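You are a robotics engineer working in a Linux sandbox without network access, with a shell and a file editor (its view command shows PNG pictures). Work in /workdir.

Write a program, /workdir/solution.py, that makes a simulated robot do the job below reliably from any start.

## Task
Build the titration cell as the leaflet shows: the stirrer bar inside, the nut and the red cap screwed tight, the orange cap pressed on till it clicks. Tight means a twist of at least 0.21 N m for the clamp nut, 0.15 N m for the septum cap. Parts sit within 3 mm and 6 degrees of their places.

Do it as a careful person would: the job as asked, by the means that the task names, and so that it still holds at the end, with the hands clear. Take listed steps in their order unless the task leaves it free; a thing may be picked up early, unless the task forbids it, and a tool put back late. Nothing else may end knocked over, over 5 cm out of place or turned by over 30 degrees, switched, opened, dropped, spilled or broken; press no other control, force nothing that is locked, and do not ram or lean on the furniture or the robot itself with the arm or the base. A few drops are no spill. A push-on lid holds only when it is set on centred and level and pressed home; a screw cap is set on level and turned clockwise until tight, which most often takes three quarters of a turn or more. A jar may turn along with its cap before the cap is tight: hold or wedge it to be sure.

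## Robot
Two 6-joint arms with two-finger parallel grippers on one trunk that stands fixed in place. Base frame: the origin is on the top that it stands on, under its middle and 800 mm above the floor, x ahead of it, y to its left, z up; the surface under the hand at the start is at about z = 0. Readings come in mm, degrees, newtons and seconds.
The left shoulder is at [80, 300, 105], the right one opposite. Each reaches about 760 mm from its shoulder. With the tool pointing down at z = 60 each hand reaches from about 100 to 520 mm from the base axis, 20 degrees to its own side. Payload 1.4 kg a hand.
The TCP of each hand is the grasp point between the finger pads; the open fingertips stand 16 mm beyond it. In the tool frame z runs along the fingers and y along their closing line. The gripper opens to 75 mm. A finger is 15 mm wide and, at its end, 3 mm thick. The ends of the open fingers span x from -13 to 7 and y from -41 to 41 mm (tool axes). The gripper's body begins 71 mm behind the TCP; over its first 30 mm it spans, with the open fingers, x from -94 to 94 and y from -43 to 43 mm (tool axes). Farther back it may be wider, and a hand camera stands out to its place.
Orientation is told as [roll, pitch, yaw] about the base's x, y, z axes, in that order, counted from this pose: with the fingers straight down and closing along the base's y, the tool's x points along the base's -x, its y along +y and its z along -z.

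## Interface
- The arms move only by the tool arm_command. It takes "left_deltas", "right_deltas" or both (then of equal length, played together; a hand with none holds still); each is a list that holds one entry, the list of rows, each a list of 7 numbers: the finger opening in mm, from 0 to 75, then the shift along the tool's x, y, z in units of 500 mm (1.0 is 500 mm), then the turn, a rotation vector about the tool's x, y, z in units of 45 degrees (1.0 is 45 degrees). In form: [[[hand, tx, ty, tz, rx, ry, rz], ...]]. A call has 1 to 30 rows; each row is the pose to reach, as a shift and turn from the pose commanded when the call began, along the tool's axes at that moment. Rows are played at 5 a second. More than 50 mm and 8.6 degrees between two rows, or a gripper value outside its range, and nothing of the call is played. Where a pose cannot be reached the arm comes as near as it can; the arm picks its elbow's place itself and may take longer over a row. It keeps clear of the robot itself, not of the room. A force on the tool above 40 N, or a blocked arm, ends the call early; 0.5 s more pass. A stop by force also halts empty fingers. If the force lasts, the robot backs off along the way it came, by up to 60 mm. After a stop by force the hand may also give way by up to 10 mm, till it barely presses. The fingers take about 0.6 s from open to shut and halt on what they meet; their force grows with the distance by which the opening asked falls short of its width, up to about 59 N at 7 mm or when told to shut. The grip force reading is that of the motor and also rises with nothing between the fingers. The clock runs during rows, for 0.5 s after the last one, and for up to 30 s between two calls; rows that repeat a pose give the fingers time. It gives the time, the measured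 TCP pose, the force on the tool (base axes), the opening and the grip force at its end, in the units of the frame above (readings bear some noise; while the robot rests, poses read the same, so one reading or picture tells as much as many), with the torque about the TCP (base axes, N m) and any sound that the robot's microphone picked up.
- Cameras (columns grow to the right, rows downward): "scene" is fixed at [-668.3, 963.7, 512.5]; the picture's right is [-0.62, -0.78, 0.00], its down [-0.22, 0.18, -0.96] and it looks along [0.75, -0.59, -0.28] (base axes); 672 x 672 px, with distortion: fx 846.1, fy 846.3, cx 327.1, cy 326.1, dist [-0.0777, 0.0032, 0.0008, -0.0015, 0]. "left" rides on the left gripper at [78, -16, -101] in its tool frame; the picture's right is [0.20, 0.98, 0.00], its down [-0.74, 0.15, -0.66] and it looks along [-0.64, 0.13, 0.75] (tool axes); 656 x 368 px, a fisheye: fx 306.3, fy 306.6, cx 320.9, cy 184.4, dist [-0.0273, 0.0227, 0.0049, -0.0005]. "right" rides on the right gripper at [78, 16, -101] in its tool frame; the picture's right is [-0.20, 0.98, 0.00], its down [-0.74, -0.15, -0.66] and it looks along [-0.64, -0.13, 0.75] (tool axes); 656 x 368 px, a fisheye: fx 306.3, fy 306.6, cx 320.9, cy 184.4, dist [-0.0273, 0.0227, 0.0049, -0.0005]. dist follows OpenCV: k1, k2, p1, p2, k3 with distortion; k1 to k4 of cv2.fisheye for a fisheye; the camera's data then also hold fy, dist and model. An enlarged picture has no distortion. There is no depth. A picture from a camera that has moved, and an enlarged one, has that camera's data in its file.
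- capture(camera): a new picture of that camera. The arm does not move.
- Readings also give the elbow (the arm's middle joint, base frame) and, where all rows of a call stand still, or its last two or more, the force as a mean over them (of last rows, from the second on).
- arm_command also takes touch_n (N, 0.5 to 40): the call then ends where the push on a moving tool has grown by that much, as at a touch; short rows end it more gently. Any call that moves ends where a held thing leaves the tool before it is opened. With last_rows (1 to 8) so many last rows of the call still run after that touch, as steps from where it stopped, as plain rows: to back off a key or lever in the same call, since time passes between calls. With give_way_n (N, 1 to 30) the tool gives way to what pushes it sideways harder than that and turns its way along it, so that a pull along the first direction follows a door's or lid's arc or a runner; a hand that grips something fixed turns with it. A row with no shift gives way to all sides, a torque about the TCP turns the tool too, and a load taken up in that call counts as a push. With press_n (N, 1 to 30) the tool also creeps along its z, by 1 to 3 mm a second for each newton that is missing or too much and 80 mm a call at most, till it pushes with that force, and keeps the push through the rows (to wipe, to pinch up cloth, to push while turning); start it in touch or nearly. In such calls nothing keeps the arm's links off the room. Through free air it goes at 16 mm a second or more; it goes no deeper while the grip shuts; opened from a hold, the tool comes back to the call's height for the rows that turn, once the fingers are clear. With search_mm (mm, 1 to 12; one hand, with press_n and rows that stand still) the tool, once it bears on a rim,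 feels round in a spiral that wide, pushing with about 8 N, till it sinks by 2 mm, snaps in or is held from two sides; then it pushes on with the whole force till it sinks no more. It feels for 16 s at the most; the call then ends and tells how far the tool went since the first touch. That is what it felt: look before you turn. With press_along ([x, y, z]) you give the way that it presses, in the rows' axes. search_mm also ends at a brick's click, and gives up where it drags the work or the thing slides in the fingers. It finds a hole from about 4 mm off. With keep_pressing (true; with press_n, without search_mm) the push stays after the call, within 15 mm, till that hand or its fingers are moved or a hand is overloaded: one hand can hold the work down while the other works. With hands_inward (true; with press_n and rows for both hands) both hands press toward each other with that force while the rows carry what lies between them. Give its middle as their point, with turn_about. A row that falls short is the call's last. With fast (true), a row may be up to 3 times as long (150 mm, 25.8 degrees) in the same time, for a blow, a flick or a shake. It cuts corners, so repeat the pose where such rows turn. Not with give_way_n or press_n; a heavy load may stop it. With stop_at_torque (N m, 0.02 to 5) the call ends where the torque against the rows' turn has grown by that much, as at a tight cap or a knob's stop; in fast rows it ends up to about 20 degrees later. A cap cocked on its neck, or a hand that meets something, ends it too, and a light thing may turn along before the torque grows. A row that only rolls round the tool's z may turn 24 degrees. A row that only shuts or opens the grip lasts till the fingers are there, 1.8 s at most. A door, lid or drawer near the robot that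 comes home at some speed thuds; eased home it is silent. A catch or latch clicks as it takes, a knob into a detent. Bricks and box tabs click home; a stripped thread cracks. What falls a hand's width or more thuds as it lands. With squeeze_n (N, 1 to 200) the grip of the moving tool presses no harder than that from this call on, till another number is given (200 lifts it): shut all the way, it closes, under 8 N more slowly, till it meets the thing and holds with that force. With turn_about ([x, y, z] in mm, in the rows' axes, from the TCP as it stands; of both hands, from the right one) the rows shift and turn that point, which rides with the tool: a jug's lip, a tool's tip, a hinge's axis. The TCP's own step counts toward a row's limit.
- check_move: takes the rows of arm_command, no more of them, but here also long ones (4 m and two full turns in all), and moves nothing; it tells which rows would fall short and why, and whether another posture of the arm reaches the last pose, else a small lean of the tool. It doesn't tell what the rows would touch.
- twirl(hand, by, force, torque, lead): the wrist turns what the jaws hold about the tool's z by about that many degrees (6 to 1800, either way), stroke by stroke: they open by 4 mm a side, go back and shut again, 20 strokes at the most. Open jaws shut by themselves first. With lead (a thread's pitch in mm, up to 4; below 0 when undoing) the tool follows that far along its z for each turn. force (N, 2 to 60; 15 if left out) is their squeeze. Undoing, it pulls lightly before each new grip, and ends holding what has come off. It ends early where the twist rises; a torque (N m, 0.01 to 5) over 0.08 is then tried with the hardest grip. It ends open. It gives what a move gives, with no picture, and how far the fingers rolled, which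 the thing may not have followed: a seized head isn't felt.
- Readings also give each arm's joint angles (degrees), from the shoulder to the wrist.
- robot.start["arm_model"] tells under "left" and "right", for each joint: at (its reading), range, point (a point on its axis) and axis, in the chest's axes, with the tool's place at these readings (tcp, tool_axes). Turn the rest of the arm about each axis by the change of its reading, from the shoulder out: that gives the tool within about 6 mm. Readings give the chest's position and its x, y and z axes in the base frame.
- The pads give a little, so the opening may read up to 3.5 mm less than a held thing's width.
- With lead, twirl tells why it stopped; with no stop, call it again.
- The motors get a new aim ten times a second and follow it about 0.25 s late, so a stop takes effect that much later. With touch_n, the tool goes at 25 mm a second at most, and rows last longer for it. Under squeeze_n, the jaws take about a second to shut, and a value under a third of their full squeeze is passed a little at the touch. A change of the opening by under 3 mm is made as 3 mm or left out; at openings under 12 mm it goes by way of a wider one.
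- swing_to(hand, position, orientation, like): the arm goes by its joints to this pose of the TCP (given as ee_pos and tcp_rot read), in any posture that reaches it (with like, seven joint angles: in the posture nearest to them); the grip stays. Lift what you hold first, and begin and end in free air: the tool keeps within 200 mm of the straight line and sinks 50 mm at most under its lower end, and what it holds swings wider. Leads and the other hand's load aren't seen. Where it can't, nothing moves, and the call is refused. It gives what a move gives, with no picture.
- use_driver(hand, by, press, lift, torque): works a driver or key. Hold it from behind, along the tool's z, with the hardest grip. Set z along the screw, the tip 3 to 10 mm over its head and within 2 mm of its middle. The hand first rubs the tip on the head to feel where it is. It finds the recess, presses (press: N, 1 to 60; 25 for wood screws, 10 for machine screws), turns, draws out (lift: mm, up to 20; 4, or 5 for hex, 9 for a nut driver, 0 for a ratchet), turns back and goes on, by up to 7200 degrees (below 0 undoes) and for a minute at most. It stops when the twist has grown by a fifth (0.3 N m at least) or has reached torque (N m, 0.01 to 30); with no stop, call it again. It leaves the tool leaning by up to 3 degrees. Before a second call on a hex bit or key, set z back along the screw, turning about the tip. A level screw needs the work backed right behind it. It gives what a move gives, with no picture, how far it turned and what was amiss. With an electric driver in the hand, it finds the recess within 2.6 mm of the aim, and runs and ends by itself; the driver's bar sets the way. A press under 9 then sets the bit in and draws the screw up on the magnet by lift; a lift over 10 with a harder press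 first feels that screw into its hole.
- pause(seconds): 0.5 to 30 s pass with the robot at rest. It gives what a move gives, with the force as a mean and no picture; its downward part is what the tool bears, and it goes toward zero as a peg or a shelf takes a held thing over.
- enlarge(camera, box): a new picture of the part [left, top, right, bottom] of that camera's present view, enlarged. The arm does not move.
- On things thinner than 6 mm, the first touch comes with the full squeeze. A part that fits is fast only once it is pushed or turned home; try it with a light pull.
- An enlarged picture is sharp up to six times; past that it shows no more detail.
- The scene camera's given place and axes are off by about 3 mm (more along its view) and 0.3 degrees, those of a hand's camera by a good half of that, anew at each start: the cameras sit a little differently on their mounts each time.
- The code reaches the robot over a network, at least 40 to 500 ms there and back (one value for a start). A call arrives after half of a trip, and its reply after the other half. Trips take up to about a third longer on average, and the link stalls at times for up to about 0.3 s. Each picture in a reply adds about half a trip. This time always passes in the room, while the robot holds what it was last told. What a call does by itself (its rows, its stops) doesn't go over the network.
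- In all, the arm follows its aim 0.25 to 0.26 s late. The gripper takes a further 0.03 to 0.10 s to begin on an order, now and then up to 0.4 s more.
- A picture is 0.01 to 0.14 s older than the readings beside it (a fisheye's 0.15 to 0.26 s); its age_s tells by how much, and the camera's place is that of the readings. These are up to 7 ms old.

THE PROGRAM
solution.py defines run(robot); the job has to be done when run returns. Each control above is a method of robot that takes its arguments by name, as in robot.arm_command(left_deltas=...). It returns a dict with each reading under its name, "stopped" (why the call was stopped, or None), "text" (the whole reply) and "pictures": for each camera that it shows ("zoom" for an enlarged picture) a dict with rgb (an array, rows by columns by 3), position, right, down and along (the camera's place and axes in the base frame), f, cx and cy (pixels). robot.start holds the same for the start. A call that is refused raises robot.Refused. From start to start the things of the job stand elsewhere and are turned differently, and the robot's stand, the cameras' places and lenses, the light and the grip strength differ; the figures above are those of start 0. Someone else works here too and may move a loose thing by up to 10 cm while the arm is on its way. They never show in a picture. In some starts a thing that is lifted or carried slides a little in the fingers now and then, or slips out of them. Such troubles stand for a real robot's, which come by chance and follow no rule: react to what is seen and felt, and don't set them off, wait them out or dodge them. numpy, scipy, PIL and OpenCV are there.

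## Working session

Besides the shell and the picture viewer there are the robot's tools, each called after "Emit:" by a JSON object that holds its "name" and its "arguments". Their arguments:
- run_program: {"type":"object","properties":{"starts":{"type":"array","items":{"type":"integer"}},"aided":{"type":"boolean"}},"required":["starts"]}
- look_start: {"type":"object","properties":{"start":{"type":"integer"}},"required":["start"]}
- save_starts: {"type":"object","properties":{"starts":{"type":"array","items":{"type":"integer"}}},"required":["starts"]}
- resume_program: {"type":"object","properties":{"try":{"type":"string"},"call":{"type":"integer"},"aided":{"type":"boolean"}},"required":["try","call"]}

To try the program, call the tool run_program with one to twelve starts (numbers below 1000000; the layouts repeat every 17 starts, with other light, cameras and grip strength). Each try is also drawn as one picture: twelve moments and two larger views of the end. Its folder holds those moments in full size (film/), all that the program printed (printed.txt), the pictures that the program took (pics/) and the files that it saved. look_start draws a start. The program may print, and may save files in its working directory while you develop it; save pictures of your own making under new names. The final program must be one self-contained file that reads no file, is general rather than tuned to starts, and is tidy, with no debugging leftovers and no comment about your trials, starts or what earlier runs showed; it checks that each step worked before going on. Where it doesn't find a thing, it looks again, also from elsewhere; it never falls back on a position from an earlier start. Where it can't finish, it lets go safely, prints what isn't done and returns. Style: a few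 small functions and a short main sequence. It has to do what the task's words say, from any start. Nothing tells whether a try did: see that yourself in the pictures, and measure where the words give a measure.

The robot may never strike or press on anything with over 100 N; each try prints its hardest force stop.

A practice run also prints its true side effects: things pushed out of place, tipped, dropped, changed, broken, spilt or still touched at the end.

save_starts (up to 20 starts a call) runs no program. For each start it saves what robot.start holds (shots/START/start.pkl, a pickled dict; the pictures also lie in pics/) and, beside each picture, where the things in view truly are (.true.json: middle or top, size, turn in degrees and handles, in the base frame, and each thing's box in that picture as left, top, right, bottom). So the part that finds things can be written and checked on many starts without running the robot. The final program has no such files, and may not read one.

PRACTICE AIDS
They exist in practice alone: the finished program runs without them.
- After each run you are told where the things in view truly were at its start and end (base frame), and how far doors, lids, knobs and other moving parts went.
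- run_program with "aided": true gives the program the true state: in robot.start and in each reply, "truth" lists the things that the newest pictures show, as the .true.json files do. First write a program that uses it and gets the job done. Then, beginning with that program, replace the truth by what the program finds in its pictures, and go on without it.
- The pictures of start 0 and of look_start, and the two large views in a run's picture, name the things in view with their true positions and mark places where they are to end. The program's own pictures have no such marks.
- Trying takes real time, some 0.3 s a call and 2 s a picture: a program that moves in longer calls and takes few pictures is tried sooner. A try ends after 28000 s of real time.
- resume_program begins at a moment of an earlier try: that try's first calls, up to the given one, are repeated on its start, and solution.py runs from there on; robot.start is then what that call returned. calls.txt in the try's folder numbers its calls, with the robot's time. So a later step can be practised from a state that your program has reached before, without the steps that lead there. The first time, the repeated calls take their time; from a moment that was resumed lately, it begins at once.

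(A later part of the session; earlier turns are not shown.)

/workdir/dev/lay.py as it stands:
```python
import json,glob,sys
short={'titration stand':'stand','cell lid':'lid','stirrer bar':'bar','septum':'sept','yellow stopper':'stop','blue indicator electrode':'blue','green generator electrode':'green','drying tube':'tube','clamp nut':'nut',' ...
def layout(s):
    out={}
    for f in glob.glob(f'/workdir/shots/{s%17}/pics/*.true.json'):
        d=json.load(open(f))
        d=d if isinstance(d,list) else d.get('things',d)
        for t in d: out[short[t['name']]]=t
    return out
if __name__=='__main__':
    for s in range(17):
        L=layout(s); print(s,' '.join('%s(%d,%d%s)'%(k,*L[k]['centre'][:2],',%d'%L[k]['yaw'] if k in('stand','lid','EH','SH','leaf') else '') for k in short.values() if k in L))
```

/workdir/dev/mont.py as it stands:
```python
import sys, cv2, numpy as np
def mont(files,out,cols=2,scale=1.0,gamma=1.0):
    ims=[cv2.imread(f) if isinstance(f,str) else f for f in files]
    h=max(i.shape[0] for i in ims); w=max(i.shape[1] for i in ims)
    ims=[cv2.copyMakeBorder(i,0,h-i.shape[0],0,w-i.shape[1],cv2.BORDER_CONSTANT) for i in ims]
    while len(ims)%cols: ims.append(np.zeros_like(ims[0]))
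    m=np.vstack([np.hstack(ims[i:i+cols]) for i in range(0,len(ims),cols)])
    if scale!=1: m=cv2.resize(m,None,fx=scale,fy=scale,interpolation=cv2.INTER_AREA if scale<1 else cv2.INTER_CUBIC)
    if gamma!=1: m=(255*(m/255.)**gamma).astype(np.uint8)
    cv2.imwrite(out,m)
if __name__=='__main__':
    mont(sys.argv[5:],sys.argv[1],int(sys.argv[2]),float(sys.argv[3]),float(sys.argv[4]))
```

```bash
cd /workdir && cat dev/main12.py dev/devtools.py dev/mk.sh dev/t18.py; wc -l dev/fake.py
```

```text
_run=run
def wrap_log(fn,after=None,before=None):
    f=globals()[fn]
    def g(*a,**k):
        if before: before(*a)
        r=f(*a,**k)
        if after: after(r,*a)
        return r
    globals()[fn]=g
def print(*a): say('PRINT',*a,'c%d t%d'%(Dev.calls,Dev.clock)); sys.stdout.write(' '.join(map(str,a))+'\n') if not str(a[0]).startswith('in place') else 0
def st(tag): return lambda r,rig,side,name,*a: status(rig,side,name,tag+(' %s'%r if isinstance(r,(bool,np.bool_)) else ''))
wrap_log('survey',lambda r,rig: say('SURVEY %d calls %d pics %.0fs'%(Dev.calls,Dev.n,Dev.clock),errors(rig.world)))
wrap_log('install',lambda r,rig,name: say('truth',Dev.truth.get(name),np.array(off_seat(rig.world,name)) if rig.world.knows(name) else ''),lambda rig,name: (say('==',name,'c%d'%Dev.calls),setattr(Dev,'name',name)))
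wrap_log('plan_move',lambda r,w,name: say('plan',r[0],'lean %.0f'%angle(r[1][:3,2],-UP),'stop',None if r[3] is None else (r[3][:3,3],r[3][:3,2]),'air',r[2]-PARTS[name].width))
wrap_log('take',lambda r,rig,name: say('held',rig.world.local[name][:3,3],rig.world.local[name][:3,2],rig.reply[r+'_opening']))
wrap_log('bring',lambda r,rig,side,name: say('hands',r[1]))
for fn in ('align','lower','push_home','regrip','tighten'): wrap_log(fn,st(fn))
wrap_log('press',lambda r,rig,side,p,f: status(rig,side,Dev.name,'pressed %d'%f),lambda rig,side,p,f: status(rig,side,Dev.name,'seen'))
wrap_log('let_go',lambda r,rig,side,name,p: say('let go',name,p,'c%d'%Dev.calls))
wrap_log('inspect',lambda r,rig,name: say('inspect',name,r,'c%d'%Dev.calls))
wrap_log('stroke_range',lambda r,*a: say('range',r))
def _sw(r,rig,side,axis,deg,step):
    if deg<0: say('  turn %.1f did %.1f tw %.2f'%(deg,gap(Dev.before,rig.world[side])[5],twist(rig,side,axis)),r,rig.reply[side+'_wrist_force'],rig.reply[side+'_finger_force'])
wrap_log('swing_hand',_sw,lambda rig,side,*a: setattr(Dev,'before',rig.world[side]))
wrap_log('find_again',lambda r,rig,name,near: say('refound',name,*([rig.world[name][:3,3],rig.world[name][:3,2]] if rig.world.knows(name) else ['NOT']),Dev.known.get(name),'c%d'%Dev.calls))
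_play=Rig.play
def play(self,side,poses,rest=0,**o):
    r=_play(self,side,poses,rest,**o)
    if norm(self.reply[side+'_wrist_force'])>9: say('   F',Dev.calls,self.reply[side+'_wrist_force'],'lag',gap(self.world.read[side],self.aim[side]))
    return r
Rig.play=play
def run(robot):
    _run(instrument(robot))


# ---- development only
import json, pickle, sys, time, os
np.set_printoptions(precision=1,suppress=True,linewidth=200)
LONG={'titration stand':'stand','cell lid':'lid','blue indicator electrode':'blue electrode','green generator electrode':'green electrode','septum cap':'red cap','drying tube cap':'orange cap'}
def truth_pose(t):
    n=LONG.get(t['name'],t['name']); off={'stand':9.7,'lid':16}.get(n,0); h=t['size'][2]
    return n,pose(t['centre'])@spin(t['yaw'])@pose(R=rot([t['tilt'],0,0]))@pose([0,-off,-h/2 if t['tilt'] else t['foot_top_z'][0]-t['centre'][2]])
def overlay(view,bodies,k=1,step=1.0,im=None):
    if im is None: im=cv2.resize(view.rgb[:,:,::-1].copy(),None,fx=k,fy=k,interpolation=cv2.INTER_CUBIC)
    for solids,T in bodies:
        _,uv,_=view.outline(solids,T,max(step,6/k/view.scale(T[:3,3])))
        for u,v in uv: cv2.circle(im,(int(((u+.5)*k-.5)*16),int(((v+.5)*k-.5)*16)),10,(255,0,255),-1,cv2.LINE_AA,4)
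    return im
class Dev:
    n=0; clock=0; calls=0; truth={}; known={}; quiet=False; verbose=True; log=None
import builtins
def say(*a): builtins.print(*a,file=Dev.log,flush=True)
class Spy:
    def __init__(s,r): s.r=r; s.start=r.start; s.Refused=r.Refused
    def __getattr__(s,k):
        def f(**kw):
            r=getattr(s.r,k)(**kw); Dev.calls+=1
            Dev.truth={LONG.get(t['name'],t['name']):t for t in r.get('truth',[])}; Dev.known.update(Dev.truth); Dev.clock=r.get('clock',Dev.clock)
            ex=[l for l in r['text'].split('\n') if not l.startswith(('left_','right_','chest','clock','left joints','right joints','stops so far'))]
            if k=='arm_command' and ex: say('   !',Dev.calls,ex)
            return r
        return f
def instrument(robot):
    Dev.log=open('log.txt','w'); os.makedirs('dbg',exist_ok=True)
    pic,match,learn=Rig.picture,World.match,World.learn
    def picture(self,side,points=None):
        v=pic(self,side,points); Dev.n+=1; v.id=Dev.n; v.im=v.rgb[:,:,::-1].copy()
        w=self.world; state=dict(flaws=w.flaws,read=w.read,opening=w.opening,parent=w.parent,local=w.local,P=w.P.astype(np.float64))
        cv2.imwrite('dbg/%03d.png'%v.id,v.im)
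        pickle.dump(dict(state=state,lens={k:x for k,x in v.lens.items() if k!='rgb'},camera=v.camera,truth=Dev.truth,call=Dev.calls),open('dbg/%03d.pkl'%v.id,'wb'))
        return v
    def m(self,view,name,*a,**k):
        share,les=match(self,view,name,*a,**k)
        if Dev.quiet: return share,les
        if les is not None:
            T=nudged(self[name],les[2])
            if share>SEEN*0.6: overlay(view,[(PARTS[name].solids,T)],im=view.im); cv2.imwrite('dbg/%03d.jpg'%view.id,view.im)
            t=Dev.truth.get(name); err=(carry(self[name],PARTS[name].middle*[0,1,1])-t['centre']) if t else ''
            say('  p%d %s %s %.2f'%(view.id,view.camera[0],name,share),les[2],'chi %.0f'%(les[2]@np.linalg.solve(les[1],les[2])),'est-true',err,t['tilt'] if t else '')
        else: say('  p%d %s %s none'%(view.id,view.camera[0],name))
        return share,les
    Rig.picture,World.match=picture,m
    ident=recognise
    def identify_(world,view,name,spot,*a):
        LOG.clear(); Dev.quiet=True; r=ident(world,view,name,spot,*a); Dev.quiet=False; t=Dev.known.get(name)
        best=max(LOG,key=lambda x:x[1]+x[2],default=None)
        if best or t and norm(spot[:2]-t['centre'][:2])<30: say('  i%d %s %s'%(view.id,name,'FOUND' if r[0]>0.5 else 'no'),spot.round(),'%.2f %.2f %.2f up %.0f'%(*best[1:4],best[4][2,2]) if best else '-','true off %.0f'%norm((carry(best[4],PARTS[name].middle) if best else spot)[:2]-t['centre'][:2]) if t else '')
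        if r[0]>.5: overlay(view,[(PARTS[name].solids,best[4])],im=view.im); cv2.imwrite('dbg/%03d.jpg'%view.id,view.im)
        return r
    globals()['recognise']=identify_
    pickle.dump({k:v for k,v in robot.start.items()},open('start.pkl','wb'))
    return Spy(robot)
def status(rig,side,name,tag=''):
    if not rig.world.knows(name) or not rig.world.knows(PARTS[name].host): return
    w=rig.world; r=rig.reply; S=seat_pose(w,name); T=w[name]
    say(' ',tag,'c%d'%Dev.calls,'off seat',T[:3,3]-S[:3,3],'tilt %.1f'%angle(T[:3,2],S[:3,2]),'lag',gap(w.read[side],rig.aim[side]),'F',r[side+'_wrist_force'],r[side+'_torque'],'q4 %.0f'%r[side+'_joint angles'][4] if side+'_joint angles' in r else '','g',r[side+'_opening'])
def aided_start(rig):
    w=rig.world
    for t in rig.robot.start['truth']:
        n,T=truth_pose(t); w.put(n,T,spread((.5,.5,.2),(.2,.2,1) if upright(T) else 2))
    for side in SIDES: rig.shift(side,UP*15); rig.park(side)
    for side in SIDES:
        eyes=[]
        for k in range(2):
            g=viewpoint(w,side,carry(w['stand'],PARTS['stand'].hull[::5]),300,[robot_cloud(w,other(side),w[other(side)])],eyes,'stand')
            rig.travel(side,g); rig.look(side,['stand']); eyes.append(w[side+' camera'][:3,3])
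        rig.park(side); say(side,w.flaws[side])
def errors(w):
    out=''
    for n,p in PARTS.items():
        if n not in w.things: out+=' MISSING:'+n; continue
        if n not in Dev.known: out+=' ?'+n; continue
        T=truth_pose(Dev.known[n])[1]; e=carry(w[n],p.middle)-carry(T,p.middle); a=abs(angle(w[n][:3,2],UP)-Dev.known[n]['tilt']) if p.round else abs((gap(w[n],T)[5]+90)%180-90 if 'holder' in n else gap(w[n],T)[5])
        out+=' %s:%.0f'%(n[:3],norm(e)) if norm(e)<9 and a<6 else ' BAD:%s%s/%.0f'%(n,e.round(),a)
    return out
#!/bin/bash
cd /workdir; cat src/*.py dev/devtools.py "$@" > solution.py; python3 -c "
import ast;ast.parse(open('solution.py').read())"
exec(open('/workdir/dev/fake.py').read())
s=int(sys.argv[2]); os.makedirs(f'/tmp/dry{s}',exist_ok=True); os.chdir(f'/tmp/dry{s}'); f=Fake(s); World.measure=lambda s,v,n,*a: True; World.shows=lambda s,v,n: 1
def survey(rig):
    tw=true_world(s)
    for n in tw.things: rig.world.put(n,tw[n],spread(1,1))
_p=pinch
def pinch(rig,side,name,sq): f.width=PARTS[name].width-1.5; return _p(rig,side,name,sq)
def lower(rig,side,name,floor,slow): rig.shift(side,UP*(max(floor,0)+PARTS[name].rest-rig.world[name][2,3]))
tw_n=[0]
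def twist(rig,side,axis): tw_n[0]+=1; return .5*(tw_n[0]%10>5)
_pr=press
def press(rig,*a): _pr(rig,*a); rig.heard='snap'
_lg=let_go
def let_go(rig,side,name,parent):
    f.width=0
    _lg(rig,side,name,parent)
    if parent and name!='stirrer bar': rig.world.local[name]=pose(PARTS[name].seat)
def picture(self,side,points=None): v=self.lenses[side]; v.T=self.world[v.camera]; return v
Rig.picture=picture
exec(open(sys.argv[1]).read())
run(f)
21 dev/fake.py
```

```bash
cd /workdir && (time python3 dev/t18.py /workdir/dev/main12.py 4 2>&1 | tail -5) & cd /workdir && (python3 dev/t18.py /workdir/dev/main12.py 15 2>&1 | tail -5); wait; grep -E 'PRINT|plan|hands' /tmp/dry4/log.txt | cut -c1-150; echo; grep -E 'PRINT|plan|hands' /tmp/dry15/log.txt | cut -c1-150
```

```text
plan right lean 8 stop None air 12
hands ['left', 'right']
PRINT in place: stirrer bar c17 t0
plan left lean 22 stop None air 12
hands ['right', 'left']
PRINT in place: lid c36 t0
plan left lean 16 stop None air 12
hands ['right', 'left']
PRINT in place: clamp nut c68 t0
plan right lean 22 stop None air 12
hands ['left', 'right']
PRINT in place: septum c86 t0
plan left lean 22 stop None air 12
hands ['right', 'left']
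PRINT in place: red cap c118 t0
plan right lean 80 stop (array([ 340., -400.,    9.]), array([-0., -1.,  0.])) air 12
plan right lean 60 stop None air 12
hands ['left', 'right']
PRINT in place: yellow stopper c149 t0
plan right lean 34 stop None air 12
hands ['left', 'right']
PRINT in place: blue electrode c166 t0
plan right lean 60 stop None air 12
hands ['left', 'right']
PRINT in place: green electrode c184 t0
plan right lean 28 stop None air 12
hands ['left', 'right']
PRINT in place: drying tube c202 t0
plan left lean 34 stop None air 12
hands ['right', 'left']
PRINT in place: orange cap c218 t0

plan right lean 8 stop None air 12
hands ['left', 'right']
PRINT in place: stirrer bar c19 t0
plan right lean 22 stop None air 12
hands ['left', 'right']
PRINT in place: lid c38 t0
plan right lean 34 stop None air 12
hands ['left', 'right']
PRINT in place: clamp nut c69 t0
plan right lean 28 stop None air 12
hands ['left', 'right']
PRINT in place: septum c86 t0
plan left lean 40 stop None air 12
hands ['left']
PRINT in place: red cap c116 t0
plan right lean 28 stop None air 12
hands ['left', 'right']
PRINT in place: yellow stopper c137 t0
plan right lean 34 stop None air 12
hands ['left', 'right']
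PRINT in place: blue electrode c156 t0
plan right lean 40 stop None air 12
hands ['left', 'right']
PRINT in place: green electrode c175 t0
plan right lean 40 stop None air 12
hands ['left', 'right']
PRINT in place: drying tube c194 t0
plan right lean 46 stop None air 12
hands ['left', 'right']
PRINT in place: orange cap c212 t0
real	0m56.951s
user	0m54.994s
sys	0m0.227s
```

```bash
cd /workdir && python3 dev/lay.py | cut -c1-220; ls runs; cat dev/t35.py
```

```text
0 stand(320,26,175) lid(239,266,118) sept(388,-332) stop(517,-110) blue(352,-202) green(468,102) tube(355,-258) nut(182,448) red(315,411) org(196,-39) EH(352,-202,-87) SH(260,-190,-90) leaf(565,360,-86)
1 stand(173,-11,117) lid(331,177,-115) bar(301,-155) sept(438,-400) stop(545,-362) blue(391,-239) green(519,-276) tube(406,-293) nut(449,243) red(280,390) org(291,294) EH(391,-239,-75) SH(260,-290,-90) leaf(583,218,-90)
2 stand(340,150,-90) lid(287,553,-121) bar(447,149) sept(434,-2) stop(453,-150) blue(381,-110) green(129,-179) tube(380,-166) nut(222,217) red(263,299) org(375,41) EH(381,-110,-91) SH(260,-90,-90) leaf(563,464,-85)
3 stand(413,-133,46) lid(164,-134,110) bar(174,-418) sept(170,-309) stop(262,-258) blue(355,-371) green(362,50) tube(340,-425) nut(-1,147) red(296,45) org(265,229) EH(355,-371,-105) SH(210,-340,-90) leaf(516,239,-88)
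4 stand(304,15,10) lid(376,271,-25) sept(301,-192) stop(188,-255) blue(367,-204) green(507,-133) tube(374,-260) nut(183,175) red(299,152) org(128,-45) EH(367,-204,-83) SH(250,-188,-82) leaf(578,368,-91)
5 stand(316,-57,-81) lid(263,214,179) bar(110,-176) sept(160,-476) stop(129,-137) blue(399,-318) green(214,-213) tube(426,-366) nut(63,-120) red(260,59) org(152,205) EH(400,-317,-62) SH(210,-340,-90) leaf(532,97,-90)
6 stand(353,-87,-166) lid(339,112,-162) bar(187,-424) sept(170,-372) stop(290,-260) blue(478,-353) green(311,-493) tube(472,-409) nut(192,-93) red(437,162) org(195,69) EH(478,-353,-96) SH(260,-390,-90) leaf(581,155,-89)
7 stand(346,80,-86) lid(356,272,-92) sept(309,-330) stop(134,-157) blue(489,-64) green(232,-37) tube(490,-120) nut(242,242) red(419,368) org(323,434) EH(489,-64,-89) SH(260,-190,-90) leaf(572,343,-90)
8 stand(366,-28,168) lid(197,175,87) bar(434,-293) stop(185,-189) blue(345,-240) green(141,-197) tube(339,-295) nut(392,331) red(321,367) org(217,-40) EH(345,-240,-96) SH(260,-290,-90) leaf(570,264,-92)
9 stand(340,-150,-90) lid(113,-129,-155) bar(343,-246) sept(297,-313) stop(377,-460) blue(474,-285) green(467,-153) tube(465,-341) nut(568,-96) red(329,254) org(197,-341) EH(473,-285,-99) SH(260,-390,-90) leaf(582,167,-8
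10 stand(373,-35,-29) lid(241,205,-33) bar(102,103) sept(149,-310) stop(193,-70) blue(318,-258) green(142,71) tube(304,-312) nut(232,34) red(276,374) org(234,90) EH(318,-258,-104) SH(210,-240,-90) leaf(533,329,-90)
11 stand(194,-93,-78) lid(135,100,6) bar(357,-451) sept(299,-494) stop(352,-90) blue(406,-329) green(333,9) tube(412,-384) nut(284,76) red(398,-144) org(345,-171) EH(406,-329,-84) SH(210,-340,-90) leaf(508,224,-88)
12 stand(286,29,-44) lid(318,304,124) bar(461,-25) sept(320,-211) stop(511,-164) blue(372,-182) green(457,-276) tube(375,-238) nut(435,300) red(131,81) org(448,-87) EH(372,-182,-87) SH(260,-190,-90) leaf(579,350,-90)
13 stand(327,-81,-19) lid(152,135,50) bar(296,-345) sept(299,-290) stop(517,-480) blue(468,-358) green(123,-171) tube(490,-409) nut(392,67) red(289,51) org(355,-285) EH(468,-358,-67) SH(260,-390,-90) leaf(569,121,-90)
14 stand(437,98,87) lid(220,379,22) bar(307,-114) sept(460,-73) stop(378,-190) blue(386,-74) green(326,-207) tube(374,-129) nut(367,435) red(370,232) org(285,94) EH(386,-74,-102) SH(260,-90,-90) leaf(542,485,-95)
15 stand(233,-198,-84) lid(197,-12,-51) bar(319,-327) sept(469,-361) stop(200,-496) blue(436,-254) green(440,-115) tube(419,-307) nut(253,121) red(379,189) org(78,95) EH(436,-254,-107) SH(260,-390,-90) leaf(516,176,-88)
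16 stand(291,29,-83) lid(138,447,47) bar(412,-124) sept(442,-31) stop(414,-362) blue(468,-190) green(121,-184) tube(457,-245) nut(318,158) red(340,387) org(285,345) EH(468,-190,-101) SH(260,-190,-90) leaf(583,323,-90)
002_start0
003_start0
004_start12
004_start6
005_start12
005_start29
006_start6
007_start6
008_start6
009_start6
010_start6
011_start6
012_start6
013_start102
013_start103
013_start104
013_start105
013_start106
013_start107
013_start109
013_start110
013_start111
013_start112
013_start113
013_start116
014_start12
014_start6
015_start1
015_start12
015_start6
017_start121
017_start123
018_start123
018_start125
018_start131
exec(open('/workdir/dev/lib.py').read())
def staged(s,name):
    w=true_world(s)
    for n in STEPS[:STEPS.index(name)]:
        if n=='stirrer bar': w.forget(n)
        else: w.put(n,pose(PARTS[n].seat),spread(1,1),PARTS[n].host)
    return w
_cg=common_grasp; scores=[]
def common_grasp(*a): r=_cg(*a); scores.append(r[0]); return r
def chain(w,name):
    out=''
    for k in range(4):
        scores.clear()
        try: side,held,op,stop=plan_move(w,name)
        except Mishap: return out+'FAIL'
        out+='%s%d'%(side[0],angle(held[:3,2],-UP))+('a%d'%(op-PARTS[name].width) if op-PARTS[name].width<12 else '')
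        if stop is None: return out+('(%.2f)'%scores[0] if scores[0]<.45 else '')
        out+='*' if upright(stop) else '_'; w.put(name,stop,spread(1,1))
    return out+'LOOP'
if __name__=='__main__':
    for s in map(int,sys.argv[1:]): print(s,*(chain(staged(s,n),n) for n in STEPS),flush=True)
```

```bash
cd /workdir && dev/mk.sh dev/main12.py && rm -rf /tmp/src_019 && cp -r src /tmp/src_019
```

```text
(no output)
```

Emit:
{"name": "run_program", "arguments": {"starts": [140,139,145,151], "aided": true}}

```text
start 140: the program ran to its end; ended at 1627 s after 654 calls; force stops 0; side effects: none; picture: runs/019_start140/film.png
truly, at the start (base frame, mm): titration stand middle [304.0, 15.0, 67.0], turned 10.0 degrees; cell lid middle [376.0, 271.0, 24.0], turned -25.0 degrees; stirrer bar middle [194.0, -146.0, 15.0], turned -71.0 degrees; septum middle [301.0, -192.0, 8.0], turned 99.0 degrees; yellow stopper middle [188.0, -255.0, 9.0], turned 95.0 degrees; blue indicator electrode middle [367.0, -204.0, 65.0], turned -83.0 degrees; green generator electrode middle [507.0, -133.0, 49.0], turned 115.0 degrees; drying tube middle [374.0, -260.0, 69.0], turned -83.0 degrees; septum cap middle [299.0, 152.0, 11.0], turned -164.0 degrees; drying tube cap middle [128.0, -45.0, 8.0], turned 93.0 degrees; electrode holder middle [367.0, -204.0, 25.0], turned -83.0 degrees; leaflet middle [578.0, 368.0, 133.0], turned -91.0 degrees; stopper holder middle [250.0, -188.0, 11.0], turned -82.0 degrees
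truly, at the end (base frame, mm): titration stand middle [304.0, 15.0, 67.0], turned 10.0 degrees; cell lid middle [376.0, 271.0, 24.0], turned -25.0 degrees; stirrer bar middle [194.0, -146.0, 15.0], turned -71.0 degrees; septum middle [301.0, -192.0, 8.0], turned 99.0 degrees; yellow stopper middle [188.0, -255.0, 9.0], turned 95.0 degrees; blue indicator electrode middle [367.0, -204.0, 65.0], turned -83.0 degrees; green generator electrode middle [507.0, -133.0, 49.0], turned 115.0 degrees; drying tube middle [374.0, -260.0, 69.0], turned -83.0 degrees; clamp nut middle [183.0, 175.0, 9.0], turned -96.0 degrees; septum cap middle [299.0, 152.0, 11.0], turned -164.0 degrees; drying tube cap middle [128.0, -45.0, 8.0], turned 93.0 degrees; stopper holder middle [250.0, -188.0, 11.0], turned -82.0 degrees; electrode holder middle [367.0, -204.0, 25.0], turned -83.0 degrees; leaflet middle [578.0, 368.0, 133.0], turned -91.0 degrees
no way to bring the stirrer bar to its place
no way to bring the stirrer bar to its place
no way to bring the stirrer bar to its place
the stirrer bar is lost; not done: stirrer bar, lid, clamp nut, septum, red cap, yellow stopper, blue electrode, green electrode, drying tube, orange cap

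start 139: the program ran to its end; ended at 2908 s after 1261 calls; force stops 0; side effects: none; picture: runs/019_start139/film.png
truly, at the start (base frame, mm): titration stand middle [413.0, -133.0, 67.0], turned 46.0 degrees; cell lid middle [164.0, -134.0, 24.0], turned 110.0 degrees; stirrer bar middle [174.0, -418.0, 15.0], turned -109.0 degrees; septum middle [170.0, -309.0, 8.0], turned 16.0 degrees; yellow stopper middle [262.0, -258.0, 16.0], turned 120.0 degrees; blue indicator electrode middle [355.0, -371.0, 65.0], turned -105.0 degrees; green generator electrode middle [362.0, 50.0, 49.0], turned 25.0 degrees; drying tube middle [340.0, -425.0, 69.0], turned -105.0 degrees; clamp nut middle [-1.0, 147.0, 9.0], turned -30.0 degrees; septum cap middle [296.0, 45.0, 11.0], turned -119.0 degrees; drying tube cap middle [265.0, 229.0, 8.0], turned 47.0 degrees; leaflet middle [516.0, 239.0, 133.0], turned -88.0 degrees; electrode holder middle [355.0, -371.0, 25.0], turned -105.0 degrees; stopper holder middle [210.0, -340.0, 11.0], turned -90.0 degrees
truly, at the end (base frame, mm): titration stand middle [413.0, -133.0, 67.0], turned 46.0 degrees; cell lid middle [408.0, -128.0, 129.0], turned 46.0 degrees; stirrer bar middle [419.0, -151.0, 50.0], turned 118.0 degrees; septum middle [170.0, -309.0, 8.0], turned 16.0 degrees; yellow stopper middle [262.0, -258.0, 16.0], turned 120.0 degrees; blue indicator electrode middle [355.0, -371.0, 65.0], turned -105.0 degrees; green generator electrode middle [362.0, 50.0, 49.0], turned 25.0 degrees; drying tube middle [340.0, -425.0, 69.0], turned -105.0 degrees; clamp nut middle [372.0, -94.0, 135.0], turned -15.0 degrees; septum cap middle [296.0, 45.0, 11.0], turned -119.0 degrees; drying tube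 cap middle [265.0, 229.0, 8.0], turned 47.0 degrees; stopper holder middle [210.0, -340.0, 11.0], turned -90.0 degrees; electrode holder middle [355.0, -371.0, 25.0], turned -105.0 degrees; leaflet middle [516.0, 239.0, 133.0], turned -88.0 degrees
the fingers missed the septum
the fingers missed the septum
the fingers missed the septum
the right hand was stopped on its way
the fingers missed the septum
the right hand was stopped on its way
the septum could not be put in place; not done: septum, red cap, yellow stopper, blue electrode, green electrode, drying tube, orange cap

start 145: the program ran to its end; ended at 2142 s after 1225 calls; force stops 0; side effects: none; picture: runs/019_start145/film.png
truly, at the start (base frame, mm): titration stand middle [340.0, -150.0, 67.0], turned -90.0 degrees; cell lid middle [113.0, -129.0, 24.0], turned -155.0 degrees; stirrer bar middle [343.0, -246.0, 15.0], turned 35.0 degrees; septum middle [297.0, -313.0, 8.0], turned -13.0 degrees; yellow stopper middle [377.0, -460.0, 16.0], turned 8.0 degrees; blue indicator electrode middle [474.0, -285.0, 65.0], turned -99.0 degrees; green generator electrode middle [467.0, -153.0, 49.0], turned -96.0 degrees; drying tube middle [465.0, -341.0, 69.0], turned -99.0 degrees; clamp nut middle [568.0, -96.0, 9.0], turned -27.0 degrees; septum cap middle [329.0, 254.0, 11.0], turned -113.0 degrees; drying tube cap middle [197.0, -341.0, 8.0], turned -161.0 degrees; electrode holder middle [473.0, -285.0, 25.0], turned -99.0 degrees; stopper holder middle [260.0, -390.0, 11.0], turned -90.0 degrees; leaflet middle [582.0, 167.0, 133.0], turned -89.0 degrees
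truly, at the end (base frame, mm): titration stand middle [340.0, -150.0, 67.0], turned -90.0 degrees; cell lid middle [347.0, -150.0, 129.0], turned -90.0 degrees; stirrer bar middle [321.0, -154.0, 50.0], turned 118.0 degrees; septum middle [299.0, -149.0, 154.0], turned -1.0 degrees; yellow stopper middle [351.0, -172.0, 140.0], turned 9.0 degrees; blue indicator electrode middle [351.0, -128.0, 121.0], turned -88.0 degrees; green generator electrode middle [331.0, -150.0, 121.0], turned -155.0 degrees; drying tube middle [331.0, -150.0, 189.0], turned -68.0 degrees; clamp nut middle [396.0, -150.0, 135.0], turned -43.0 degrees; septum cap middle [300.0, -150.0, 155.0], turned 178.0 degrees; drying tube cap middle [331.0, -150.0, 219.0], turned -62.0 degrees; stopper holder middle [260.0, -390.0, 11.0], turned -90.0 degrees; electrode holder middle [473.0, -285.0, 25.0], turned -99.0 degrees
no way to bring the stirrer bar to its place

start 151: the program ran to its end; ended at 2090 s after 1187 calls; force stops 0; side effects: none; picture: runs/019_start151/film.png
truly, at the start (base frame, mm): titration stand middle [233.0, -198.0, 67.0], turned -84.0 degrees; cell lid middle [197.0, -12.0, 24.0], turned -51.0 degrees; stirrer bar middle [319.0, -327.0, 15.0], turned -105.0 degrees; septum middle [469.0, -361.0, 8.0], turned -158.0 degrees; yellow stopper middle [200.0, -496.0, 16.0], turned 152.0 degrees; blue indicator electrode middle [436.0, -254.0, 65.0], turned -107.0 degrees; green generator electrode middle [440.0, -115.0, 49.0], turned -29.0 degrees; drying tube middle [419.0, -307.0, 69.0], turned -107.0 degrees; clamp nut middle [253.0, 121.0, 9.0], turned 35.0 degrees; septum cap middle [379.0, 189.0, 11.0], turned -142.0 degrees; drying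 tube cap middle [78.0, 95.0, 8.0], turned 159.0 degrees; electrode holder middle [436.0, -254.0, 25.0], turned -107.0 degrees; leaflet middle [516.0, 176.0, 133.0], turned -88.0 degrees; stopper holder middle [260.0, -390.0, 11.0], turned -90.0 degrees
truly, at the end (base frame, mm): titration stand middle [233.0, -199.0, 67.0], turned -84.0 degrees; cell lid middle [239.0, -198.0, 129.0], turned -83.0 degrees; stirrer bar middle [215.0, -199.0, 50.0], turned 98.0 degrees; yellow stopper middle [246.0, -219.0, 140.0], turned -153.0 degrees; blue indicator electrode middle [241.0, -175.0, 121.0], turned -101.0 degrees; green generator electrode middle [223.0, -200.0, 121.0], turned -4.0 degrees; drying tube middle [224.0, -200.0, 189.0], turned -80.0 degrees; clamp nut middle [289.0, -193.0, 135.0], turned -38.0 degrees; septum cap middle [193.0, -203.0, 155.0], turned 179.0 degrees; drying tube cap middle [224.0, -200.0, 219.0], turned 135.0 degrees; stopper holder middle [260.0, -390.0, 11.0], turned -90.0 degrees; electrode holder middle [436.0, -254.0, 25.0], turned -107.0 degrees
the orange cap does not sit in its place
the orange cap does not sit in its place
```

```bash
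cd /workdir; for s in 140 139 145 151; do echo == $s; grep -E 'SURVEY|PRINT|   !|^plan|refound|inspect' runs/019_start$s/log.txt | cut -c1-230 | head -60; done
```

```text
== 140
SURVEY 194 calls 128 pics 413s  sta:4 BAD:electrode holder[-117.   30.   -0.]/2 BAD:stopper holder[119.  -6.   0.]/1 BAD:leaflet[10. -3.  0.]/1 BAD:stirrer bar[290. 453. -11.]/92 lid:6 cla:2 sep:4 red:3 yel:3 blu:8 gre:5 BAD:dryin
PRINT no way to bring the stirrer bar to its place c194 t413
inspect stand True c201
inspect electrode holder False c206
refound electrode holder [ 242.3 -154.9   -0. ] [-0. -0.  1.] {'name': 'electrode holder', 'centre': [367.0, -204.0, 25.0], 'size': [157.0, 44.0, 50.0], 'yaw': -83.0, 'tilt': 0, 'foot_top_z': [0.0, 50.0]} c239
inspect stopper holder False c245
refound stopper holder [ 369.4 -192.5    0. ] [-0.  0.  1.] {'name': 'stopper holder', 'centre': [250.0, -188.0, 11.0], 'size': [137.0, 44.0, 21.0], 'yaw': -82.0, 'tilt': 0, 'foot_top_z': [0.0, 21.0]} c262
refound stirrer bar [489.7 295.7   4. ] [-0. -1.  0.] {'name': 'stirrer bar', 'centre': [194.0, -146.0, 15.0], 'size': [8.0, 8.0, 30.0], 'yaw': -71.0, 'tilt': 0, 'foot_top_z': [0.0, 30.0]} c307
PRINT no way to bring the stirrer bar to its place c307 t680
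inspect stand True c313
inspect electrode holder False c318
refound electrode holder [ 249.1 -148.3   -0.1] [0. 0. 1.] {'name': 'electrode holder', 'centre': [367.0, -204.0, 25.0], 'size': [157.0, 44.0, 50.0], 'yaw': -83.0, 'tilt': 0, 'foot_top_z': [0.0, 50.0]} c369
inspect stopper holder False c375
refound stopper holder [ 369.2 -191.5    0. ] [-0.  0.  1.] {'name': 'stopper holder', 'centre': [250.0, -188.0, 11.0], 'size': [137.0, 44.0, 21.0], 'yaw': -82.0, 'tilt': 0, 'foot_top_z': [0.0, 21.0]} c392
refound stirrer bar [630.3 669.9   4.1] [0.9 0.5 0.1] {'name': 'stirrer bar', 'centre': [194.0, -146.0, 15.0], 'size': [8.0, 8.0, 30.0], 'yaw': -71.0, 'tilt': 0, 'foot_top_z': [0.0, 30.0]} c397
PRINT no way to bring the stirrer bar to its place c397 t936
inspect stand True c403
inspect electrode holder False c408
refound electrode holder [ 377.9 -190.8   -0. ] [ 0. -0.  1.] {'name': 'electrode holder', 'centre': [367.0, -204.0, 25.0], 'size': [157.0, 44.0, 50.0], 'yaw': -83.0, 'tilt': 0, 'foot_top_z': [0.0, 50.0]} c442
inspect stopper holder True c446
refound stirrer bar NOT {'name': 'stirrer bar', 'centre': [194.0, -146.0, 15.0], 'size': [8.0, 8.0, 30.0], 'yaw': -71.0, 'tilt': 0, 'foot_top_z': [0.0, 30.0]} c650
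PRINT the stirrer bar is lost; not done: stirrer bar, lid, clamp nut, septum, red cap, yellow stopper, blue electrode, green electrode, drying tube, orange cap c650 t1610
   ! 652 ['left hand out of reach, approached as far as the arm can: row 8 (row 8: joint 4 at its end (1 is at the shoulder); short by 5.0 mm and 0.0 degrees)']
== 139
SURVEY 345 calls 209 pics 803s  sta:8 ele:9 sto:9 BAD:leaflet[25. 31. -0.]/0 BAD:stirrer bar[9. 1. 0.]/0 lid:6 BAD:clamp nut[-16.  -2.  -0.]/0 sep:6 BAD:red cap[-15.  -9.   0.]/0 yel:8 blu:8 BAD:green electrode[-14. -12.  -0.]/0 B
plan right lean 8 stop None air 12
PRINT in place: stirrer bar c396 t884
plan right lean 28 stop None air 12
PRINT in place: lid c463 t991
plan left lean 34 stop None air 12
   ! 715 ['stopped in row 20 (left hand): the torque grew by the amount asked; the commanded pose is now the measured one']
PRINT in place: clamp nut c774 t1600
plan right lean 22 stop None air 12
   ! 781 ["right hand out of reach, approached as far as the arm can: row 2 (row 2: the arm would meet the robot's body; short by 10.0 mm and 0.0 degrees)"]
   ! 783 ["right hand out of reach, approached as far as the arm can: row 1 (row 1: the arm would meet the robot's body; short by 8.0 mm and 0.0 degrees)"]
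   ! 785 ["right hand out of reach, approached as far as the arm can: row 1 (row 1: the arm would meet the robot's body; short by 8.0 mm and 0.0 degrees)"]
PRINT the fingers missed the septum c786 t1626
inspect stand True c792
inspect electrode holder True c794
inspect stopper holder True c798
refound septum [ 171.4 -315.5    0. ] [0. 0. 1.] {'name': 'septum', 'centre': [170.0, -309.0, 8.0], 'size': [15.0, 15.0, 16.0], 'yaw': 16.0, 'tilt': 0, 'foot_top_z': [0.0, 16.0]} c830
plan right lean 22 stop None air 12
   ! 837 ["right hand out of reach, approached as far as the arm can: row 1 (row 1: the arm would meet the robot's body; short by 8.0 mm and 0.0 degrees)"]
   ! 839 ["right hand out of reach, approached as far as the arm can: row 1 (row 1: the arm would meet the robot's body; short by 8.0 mm and 0.0 degrees)"]
   ! 841 ["right hand out of reach, approached as far as the arm can: row 1 (row 1: the arm would meet the robot's body; short by 8.0 mm and 0.0 degrees)"]
PRINT the fingers missed the septum c842 t1773
inspect stand True c850
inspect electrode holder True c852
inspect stopper holder True c856
refound septum [ 171.9 -313.8    0. ] [0. 0. 1.] {'name': 'septum', 'centre': [170.0, -309.0, 8.0], 'size': [15.0, 15.0, 16.0], 'yaw': 16.0, 'tilt': 0, 'foot_top_z': [0.0, 16.0]} c917
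plan right lean 22 stop None air 12
   ! 928 ["right hand out of reach, approached as far as the arm can: row 1 (row 1: the arm would meet the robot's body; short by 10.0 mm and 0.0 degrees)"]
   ! 930 ["right hand out of reach, approached as far as the arm can: row 1 (row 1: the arm would meet the robot's body; short by 8.0 mm and 0.0 degrees)"]
   ! 932 ["right hand out of reach, approached as far as the arm can: row 1 (row 1: the arm would meet the robot's body; short by 8.0 mm and 0.0 degrees)"]
PRINT the fingers missed the septum c933 t2009
inspect stand True c941
inspect electrode holder True c943
inspect stopper holder True c947
refound septum [ 178.1 -313.     0. ] [0. 0. 1.] {'name': 'septum', 'centre': [170.0, -309.0, 8.0], 'size': [15.0, 15.0, 16.0], 'yaw': 16.0, 'tilt': 0, 'foot_top_z': [0.0, 16.0]} c1071
plan right lean 28 stop None air 12
   ! 1074 ["right hand out of reach, approached as far as the arm can: row 11 (row 11: the arm would meet the robot's body; short by 16.0 mm and 2.0 degrees)"]
   ! 1076 ["right hand out of reach, approached as far as the arm can: row 4 (row 4: the arm would meet the robot's body; short by 16.0 mm and 2.0 degrees)"]
PRINT the right hand was stopped on its way c1077 t2409
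inspect stand True c1085
inspect electrode holder True c1087
inspect stopper holder True c1091
refound septum [ 173. -312.    0.] [0. 0. 1.] {'name': 'septum', 'centre': [170.0, -309.0, 8.0], 'size': [15.0, 15.0, 16.0], 'yaw': 16.0, 'tilt': 0, 'foot_top_z': [0.0, 16.0]} c1099
plan right lean 22 stop None air 6
   ! 1104 ["right hand out of reach, approached as far as the arm can: row 1 (row 1: the arm would meet the robot's body; short by 3.0 mm and 1.0 degrees)"]
   ! 1106 ["right hand out of reach, approached as far as the arm can: row 1 (row 1: the arm would meet the robot's body; short by 10.0 mm and 0.0 degrees)"]
   ! 1108 ["right hand out of reach, approached as far as the arm can: row 1 (row 1: the arm would meet the robot's body; short by 8.0 mm and 0.0 degrees)"]
   ! 1110 ["right hand out of reach, approached as far as the arm can: row 1 (row 1: the arm would meet the robot's body; short by 8.0 mm and 0.0 degrees)"]
PRINT the fingers missed the septum c1111 t2495
inspect stand True c1119
inspect electrode holder True c1121
inspect stopper holder True c1125
refound septum [ 178.4 -311.8    0. ] [0. 0. 1.] {'name': 'septum', 'centre': [170.0, -309.0, 8.0], 'size': [15.0, 15.0, 16.0], 'yaw': 16.0, 'tilt': 0, 'foot_top_z': [0.0, 16.0]} c1249
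plan right lean 28 stop None air 12
   ! 1252 ["right hand out of reach, approached as far as the arm can: row 11 (row 11: the arm would meet the robot's body; short by 17.0 mm and 2.0 degrees)"]
   ! 1254 ["right hand out of reach, approached as far as the arm can: row 4 (row 4: the arm would meet the robot's body; short by 18.0 mm and 3.0 degrees)"]
PRINT the right hand was stopped on its way c1255 t2895
PRINT the septum could not be put in place; not done: septum, red cap, yellow stopper, blue electrode, green electrode, drying tube, orange cap c1255 t2895
== 145
SURVEY 121 calls 81 pics 215s  sta:6 BAD:electrode holder[ 5. 10.  0.]/0 sto:7 lea:8 BAD:stirrer bar[134. 542. -11.]/91 lid:2 cla:9 sep:7 BAD:red cap[-6.  7.  0.]/0 BAD:yellow stopper[ 7.  6. -0.]/0 blu:7 gre:8 BAD:drying tube[ 4.
PRINT no way to bring the stirrer bar to its place c121 t215
inspect stand True c125
inspect electrode holder True c127
inspect stopper holder True c129
refound stirrer bar [ 346.  -241.7    0. ] [0. 0. 1.] {'name': 'stirrer bar', 'centre': [343.0, -246.0, 15.0], 'size': [8.0, 8.0, 30.0], 'yaw': 35.0, 'tilt': 0, 'foot_top_z': [0.0, 30.0]} c251
plan right lean 8 stop None air 12
PRINT in place: stirrer bar c309 t539
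plan left lean 40 stop None air 12
PRINT in place: lid c382 t648
plan right lean 28 stop None air 6
   ! 657 ['stopped in row 17 (right hand): the held thing left the tool; the commanded pose is now the measured one']
PRINT in place: clamp nut c680 t1220
plan right lean 22 stop None air 12
PRINT in place: septum c743 t1312
plan left lean 40 stop None air 12
PRINT in place: red cap c887 t1588
plan right lean 28 stop None air 12
PRINT in place: yellow stopper c937 t1668
plan right lean 34 stop None air 12
PRINT in place: blue electrode c1000 t1769
plan right lean 34 stop None air 12
PRINT in place: green electrode c1068 t1875
plan right lean 28 stop None air 12
PRINT in place: drying tube c1139 t1982
plan right lean 34 stop None air 12
   ! 1217 ['heard: snap']
PRINT in place: orange cap c1222 t2132
== 151
SURVEY 129 calls 89 pics 223s  BAD:stand[-12.   3.  -0.]/0 BAD:electrode holder[-15.   5.   0.]/0 BAD:stopper holder[-12.   2.   0.]/0 BAD:leaflet[-9. -6.  0.]/1 BAD:stirrer bar[-11.   3.   0.]/0 BAD:lid[-13.   4.   0.]/0 BAD:clam
plan right lean 8 stop None air 12
PRINT in place: stirrer bar c178 t302
plan right lean 22 stop None air 12
PRINT in place: lid c242 t403
plan right lean 34 stop None air 12
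   ! 484 ['stopped in row 3 (right hand): the torque grew by the amount asked; the commanded pose is now the measured one']
PRINT in place: clamp nut c538 t985
plan right lean 22 stop None air 12
PRINT in place: septum c598 t1071
plan right lean 34 stop None air 12
PRINT in place: red cap c751 t1367
plan right lean 28 stop None air 12
PRINT in place: yellow stopper c805 t1455
plan right lean 34 stop None air 12
PRINT in place: blue electrode c876 t1568
plan right lean 40 stop None air 12
PRINT in place: green electrode c948 t1681
plan right lean 34 stop None air 12
PRINT in place: drying tube c1009 t1779
plan left lean 46 stop None air 12
   ! 1076 ['heard: snap']
PRINT the orange cap does not sit in its place c1083 t1897
inspect stand True c1090
inspect electrode holder True c1094
inspect stopper holder True c1096
inspect orange cap True c1100
plan left lean 52 stop None air 12
PRINT the orange cap does not sit in its place c1146 t2002
inspect stand True c1153
inspect electrode holder True c1157
inspect stopper holder True c1159
inspect orange cap True c1163
plan left lean 52 stop None air 12
PRINT in place: orange cap c1183 t2076
```

```bash
cd /workdir && awk '/SURVEY/{print; exit} {print}' runs/019_start140/log.txt | grep -E 'holder|bar|SURVEY|tube' | cut -c1-600 | head -70; cat dev/lib.py; cat dev/crop.py
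```

```text
  i18 electrode holder no [ 372. -157.   25.] 0.49 0.01 0.77 up 1 true off 62
  i24 electrode holder FOUND [ 363. -166.   25.] 0.77 0.88 0.70 up 1 true off 5
  i24 electrode holder FOUND [ 248. -184.   25.] 0.51 0.39 1.00 up 1 true off 130
  i24 stopper holder FOUND [ 370. -160.   10.] 0.63 0.76 0.84 up 1 true off 121
  i27 stopper holder FOUND [ 370. -160.   10.] 0.72 0.76 0.80 up 1 true off 120
  i29 electrode holder no [ 239. -148.   25.] 0.48 0.14 0.60 up 1 true off 120
  i30 electrode holder FOUND [ 239. -148.   25.] 0.54 0.40 0.58 up 1 true off 120
  i38 stirrer bar FOUND [462. 302.  21.] 0.65 0.21 0.80 up -0 true off 537
  i95 drying tube no [ 385. -259.   70.] 0.51 0.08 1.00 up 1 true off 8
  i99 drying tube no [ 380. -259.   70.] 0.47 0.77 0.87 up 1 true off 7
  i103 drying tube no [ 408. -259.   70.] 0.45 0.45 1.00 up 1 true off 22
  i104 drying tube no [ 500. -155.   70.] 0.48 -1.33 0.79 up -0 true off 287
  i112 drying tube no [ -48. -279.   70.] 0.47 -0.62 0.54 up 0 true off 583
  i128 drying tube FOUND [ 415. -286.   70.] 0.59 0.24 1.00 up 1 true off 13
SURVEY 194 calls 128 pics 413s  sta:4 BAD:electrode holder[-117.   30.   -0.]/2 BAD:stopper holder[119.  -6.   0.]/1 BAD:leaflet[10. -3.  0.]/1 BAD:stirrer bar[290. 453. -11.]/92 lid:6 cla:2 sep:4 red:3 yel:3 blu:8 gre:5 BAD:drying tube[12. -2. -0.]/1 ora:3
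import glob, json, pickle, sys
sys.path.insert(0,'/workdir/dev')
for _f in sorted(glob.glob('/workdir/src/*.py')):
    exec(compile(open(_f).read(),_f,'exec'))
exec(compile(open('/workdir/dev/devtools.py').read(),'devtools','exec'))
from mont import mont
np.set_printoptions(precision=2,suppress=True,linewidth=160)
def loadpic(stem):
    p=json.load(open(stem+'.json')); p['rgb']=cv2.imread(stem+'.png')[:,:,::-1].copy(); return p
def shape_report(items,solids,blur=0.3,free=(1,1,1,1),minn=15):
    """items: [(view,T)] -> per circle / wall least-squares corrections"""
    acc={}
    for view,T in items:
        eye=carry(inv(T),view.eye); scale=view.scale(T[:3,3]); R=T[:3,:3]
        for si,s in enumerate(solids):
            for gi,(p,al,out) in enumerate(s.edges(eye,max(0.7,3/scale))):
                P=carry(T,p); uv=view.project(P); keep=view.inside(uv)
                keep[keep]=~hidden(view.eye,carry(T,p+.2*out)[keep],[(solids,T)]+view.screens)
                if keep.sum()<1: continue
                p,al,P,uv,out=p[keep],al[keep],P[keep],uv[keep],out[keep]
                nr=unit(view.project(P+.1*al@R.T)-uv)[:,::-1]*[1,-1]; sg=max(blur*scale,.9)
                off,cl=view.crossings(uv,nr,int(3*sg)+1); pull=cl*np.exp(-.5*(off/sg)**2)
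                j=pull.argmax(1); ii=np.arange(len(j)); miss=off[ii,j]; w=pull[ii,j]
                a=np.einsum('nij,nj->ni',view.slopes(P),nr)@R
                if isinstance(s,Lathe):
                    rad=unit((p-s.at)*[1,1,0]); key=(si,'c',*s.profile[s.corners[gi]]) if gi<len(s.corners) else (si,'w',round(float(norm((p-s.at)[:,:2],axis=1).mean()),1),round(float(p[:,2].mean())))
                else: continue
                J=np.c_[(a*rad).sum(1),a[:,2],a[:,0],a[:,1]]*free
                acc.setdefault(key,[]).append(np.c_[J,miss,w])
    for key in sorted(acc):
        A=np.vstack(acc[key]); J,m,w=A[:,:4],A[:,4],A[:,5]
        if len(A)<minn: continue
        x=np.linalg.solve(J.T@(J*w[:,None])+np.eye(4)*30,J.T@(w*m))
        print(key[0],key[1],'%5.1f %5.1f'%key[2:],'n%5d found %.2f'%(len(A),w.mean()),'dr,dz,dx,dy',x.round(2))
EXTRA={0:{'stirrer bar':(400,-80)},4:{'stirrer bar':(430,-330)},7:{'stirrer bar':(400,-250)},8:{'septum':(400,-380)}}
def true_world(s):
    from lay import layout
    w=World(pickle.load(open(f'/workdir/shots/{s%17}/start.pkl','rb')))
    for t in layout(s).values(): w.put(*truth_pose(t),spread(1,1))
    for n,p in EXTRA.get(s%17,{}).items(): w.put(n,pose([*p,0]),spread(1,1))
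    return w
def replay(run,i):
    """world and view of debug picture i"""
    d=pickle.load(open(f'{run}/dbg/{i:03d}.pkl','rb')); w=World(pickle.load(open(f'{run}/start.pkl','rb')))
    w.__dict__.update(d['state']); v=View({**d['lens'],'rgb':cv2.imread(f'{run}/dbg/{i:03d}.png')[:,:,::-1].copy()},d['camera']); v.T=w[v.camera]; v.truth=d['truth']
    return w,v
"""crop.py run out cols half gamma  i:name ... : enlarged crops around the estimated part, with overlay beside"""
exec(open('/workdir/dev/lib.py').read())
def crop(run,i,name,mm=None,px=330,truth=False,gamma=0.7,both=True,at=None):
    w,v=replay(run,i); p=PARTS[name]
    T=w[name]
    sh,les=w.match(v,name)
    if les is not None and sh>0.2: T=nudged(T,les[2])
    c=carry(T,p.middle if at is None else at); uv=v.project(c); h=(mm or p.size*1.35)*v.scale(c); k=px/(2*h)
    M=np.array([[k,0,-k*uv[0]+px/2],[0,k,-k*uv[1]+px/2]])
    im=cv2.warpAffine(v.rgb[:,:,::-1],M,(px,px),flags=cv2.INTER_CUBIC); im=(255*(im/255.)**gamma).astype(np.uint8)
    o=im.copy(); _,q,_=v.outline(p.solids,T,6/k/v.scale(c))
    for u in q@M[:,:2].T+M[:,2]: cv2.circle(o,(int(u[0]*16),int(u[1]*16)),12,(255,0,255),-1,cv2.LINE_AA,4)
    cv2.putText(im,'%d %.2f'%(i,sh),(3,14),0,.5,(0,255,255),1)
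    return [im,o] if both else [o]
if __name__=='__main__':
    run,out,cols=sys.argv[1],sys.argv[2],int(sys.argv[3]); ims=[]
    for a in sys.argv[4:]:
        i,n=a.split(':'); n=[k for k in PARTS if k.startswith(n)][0]; ims+=crop(run,int(i),n)
    mont(ims,out,cols)
```

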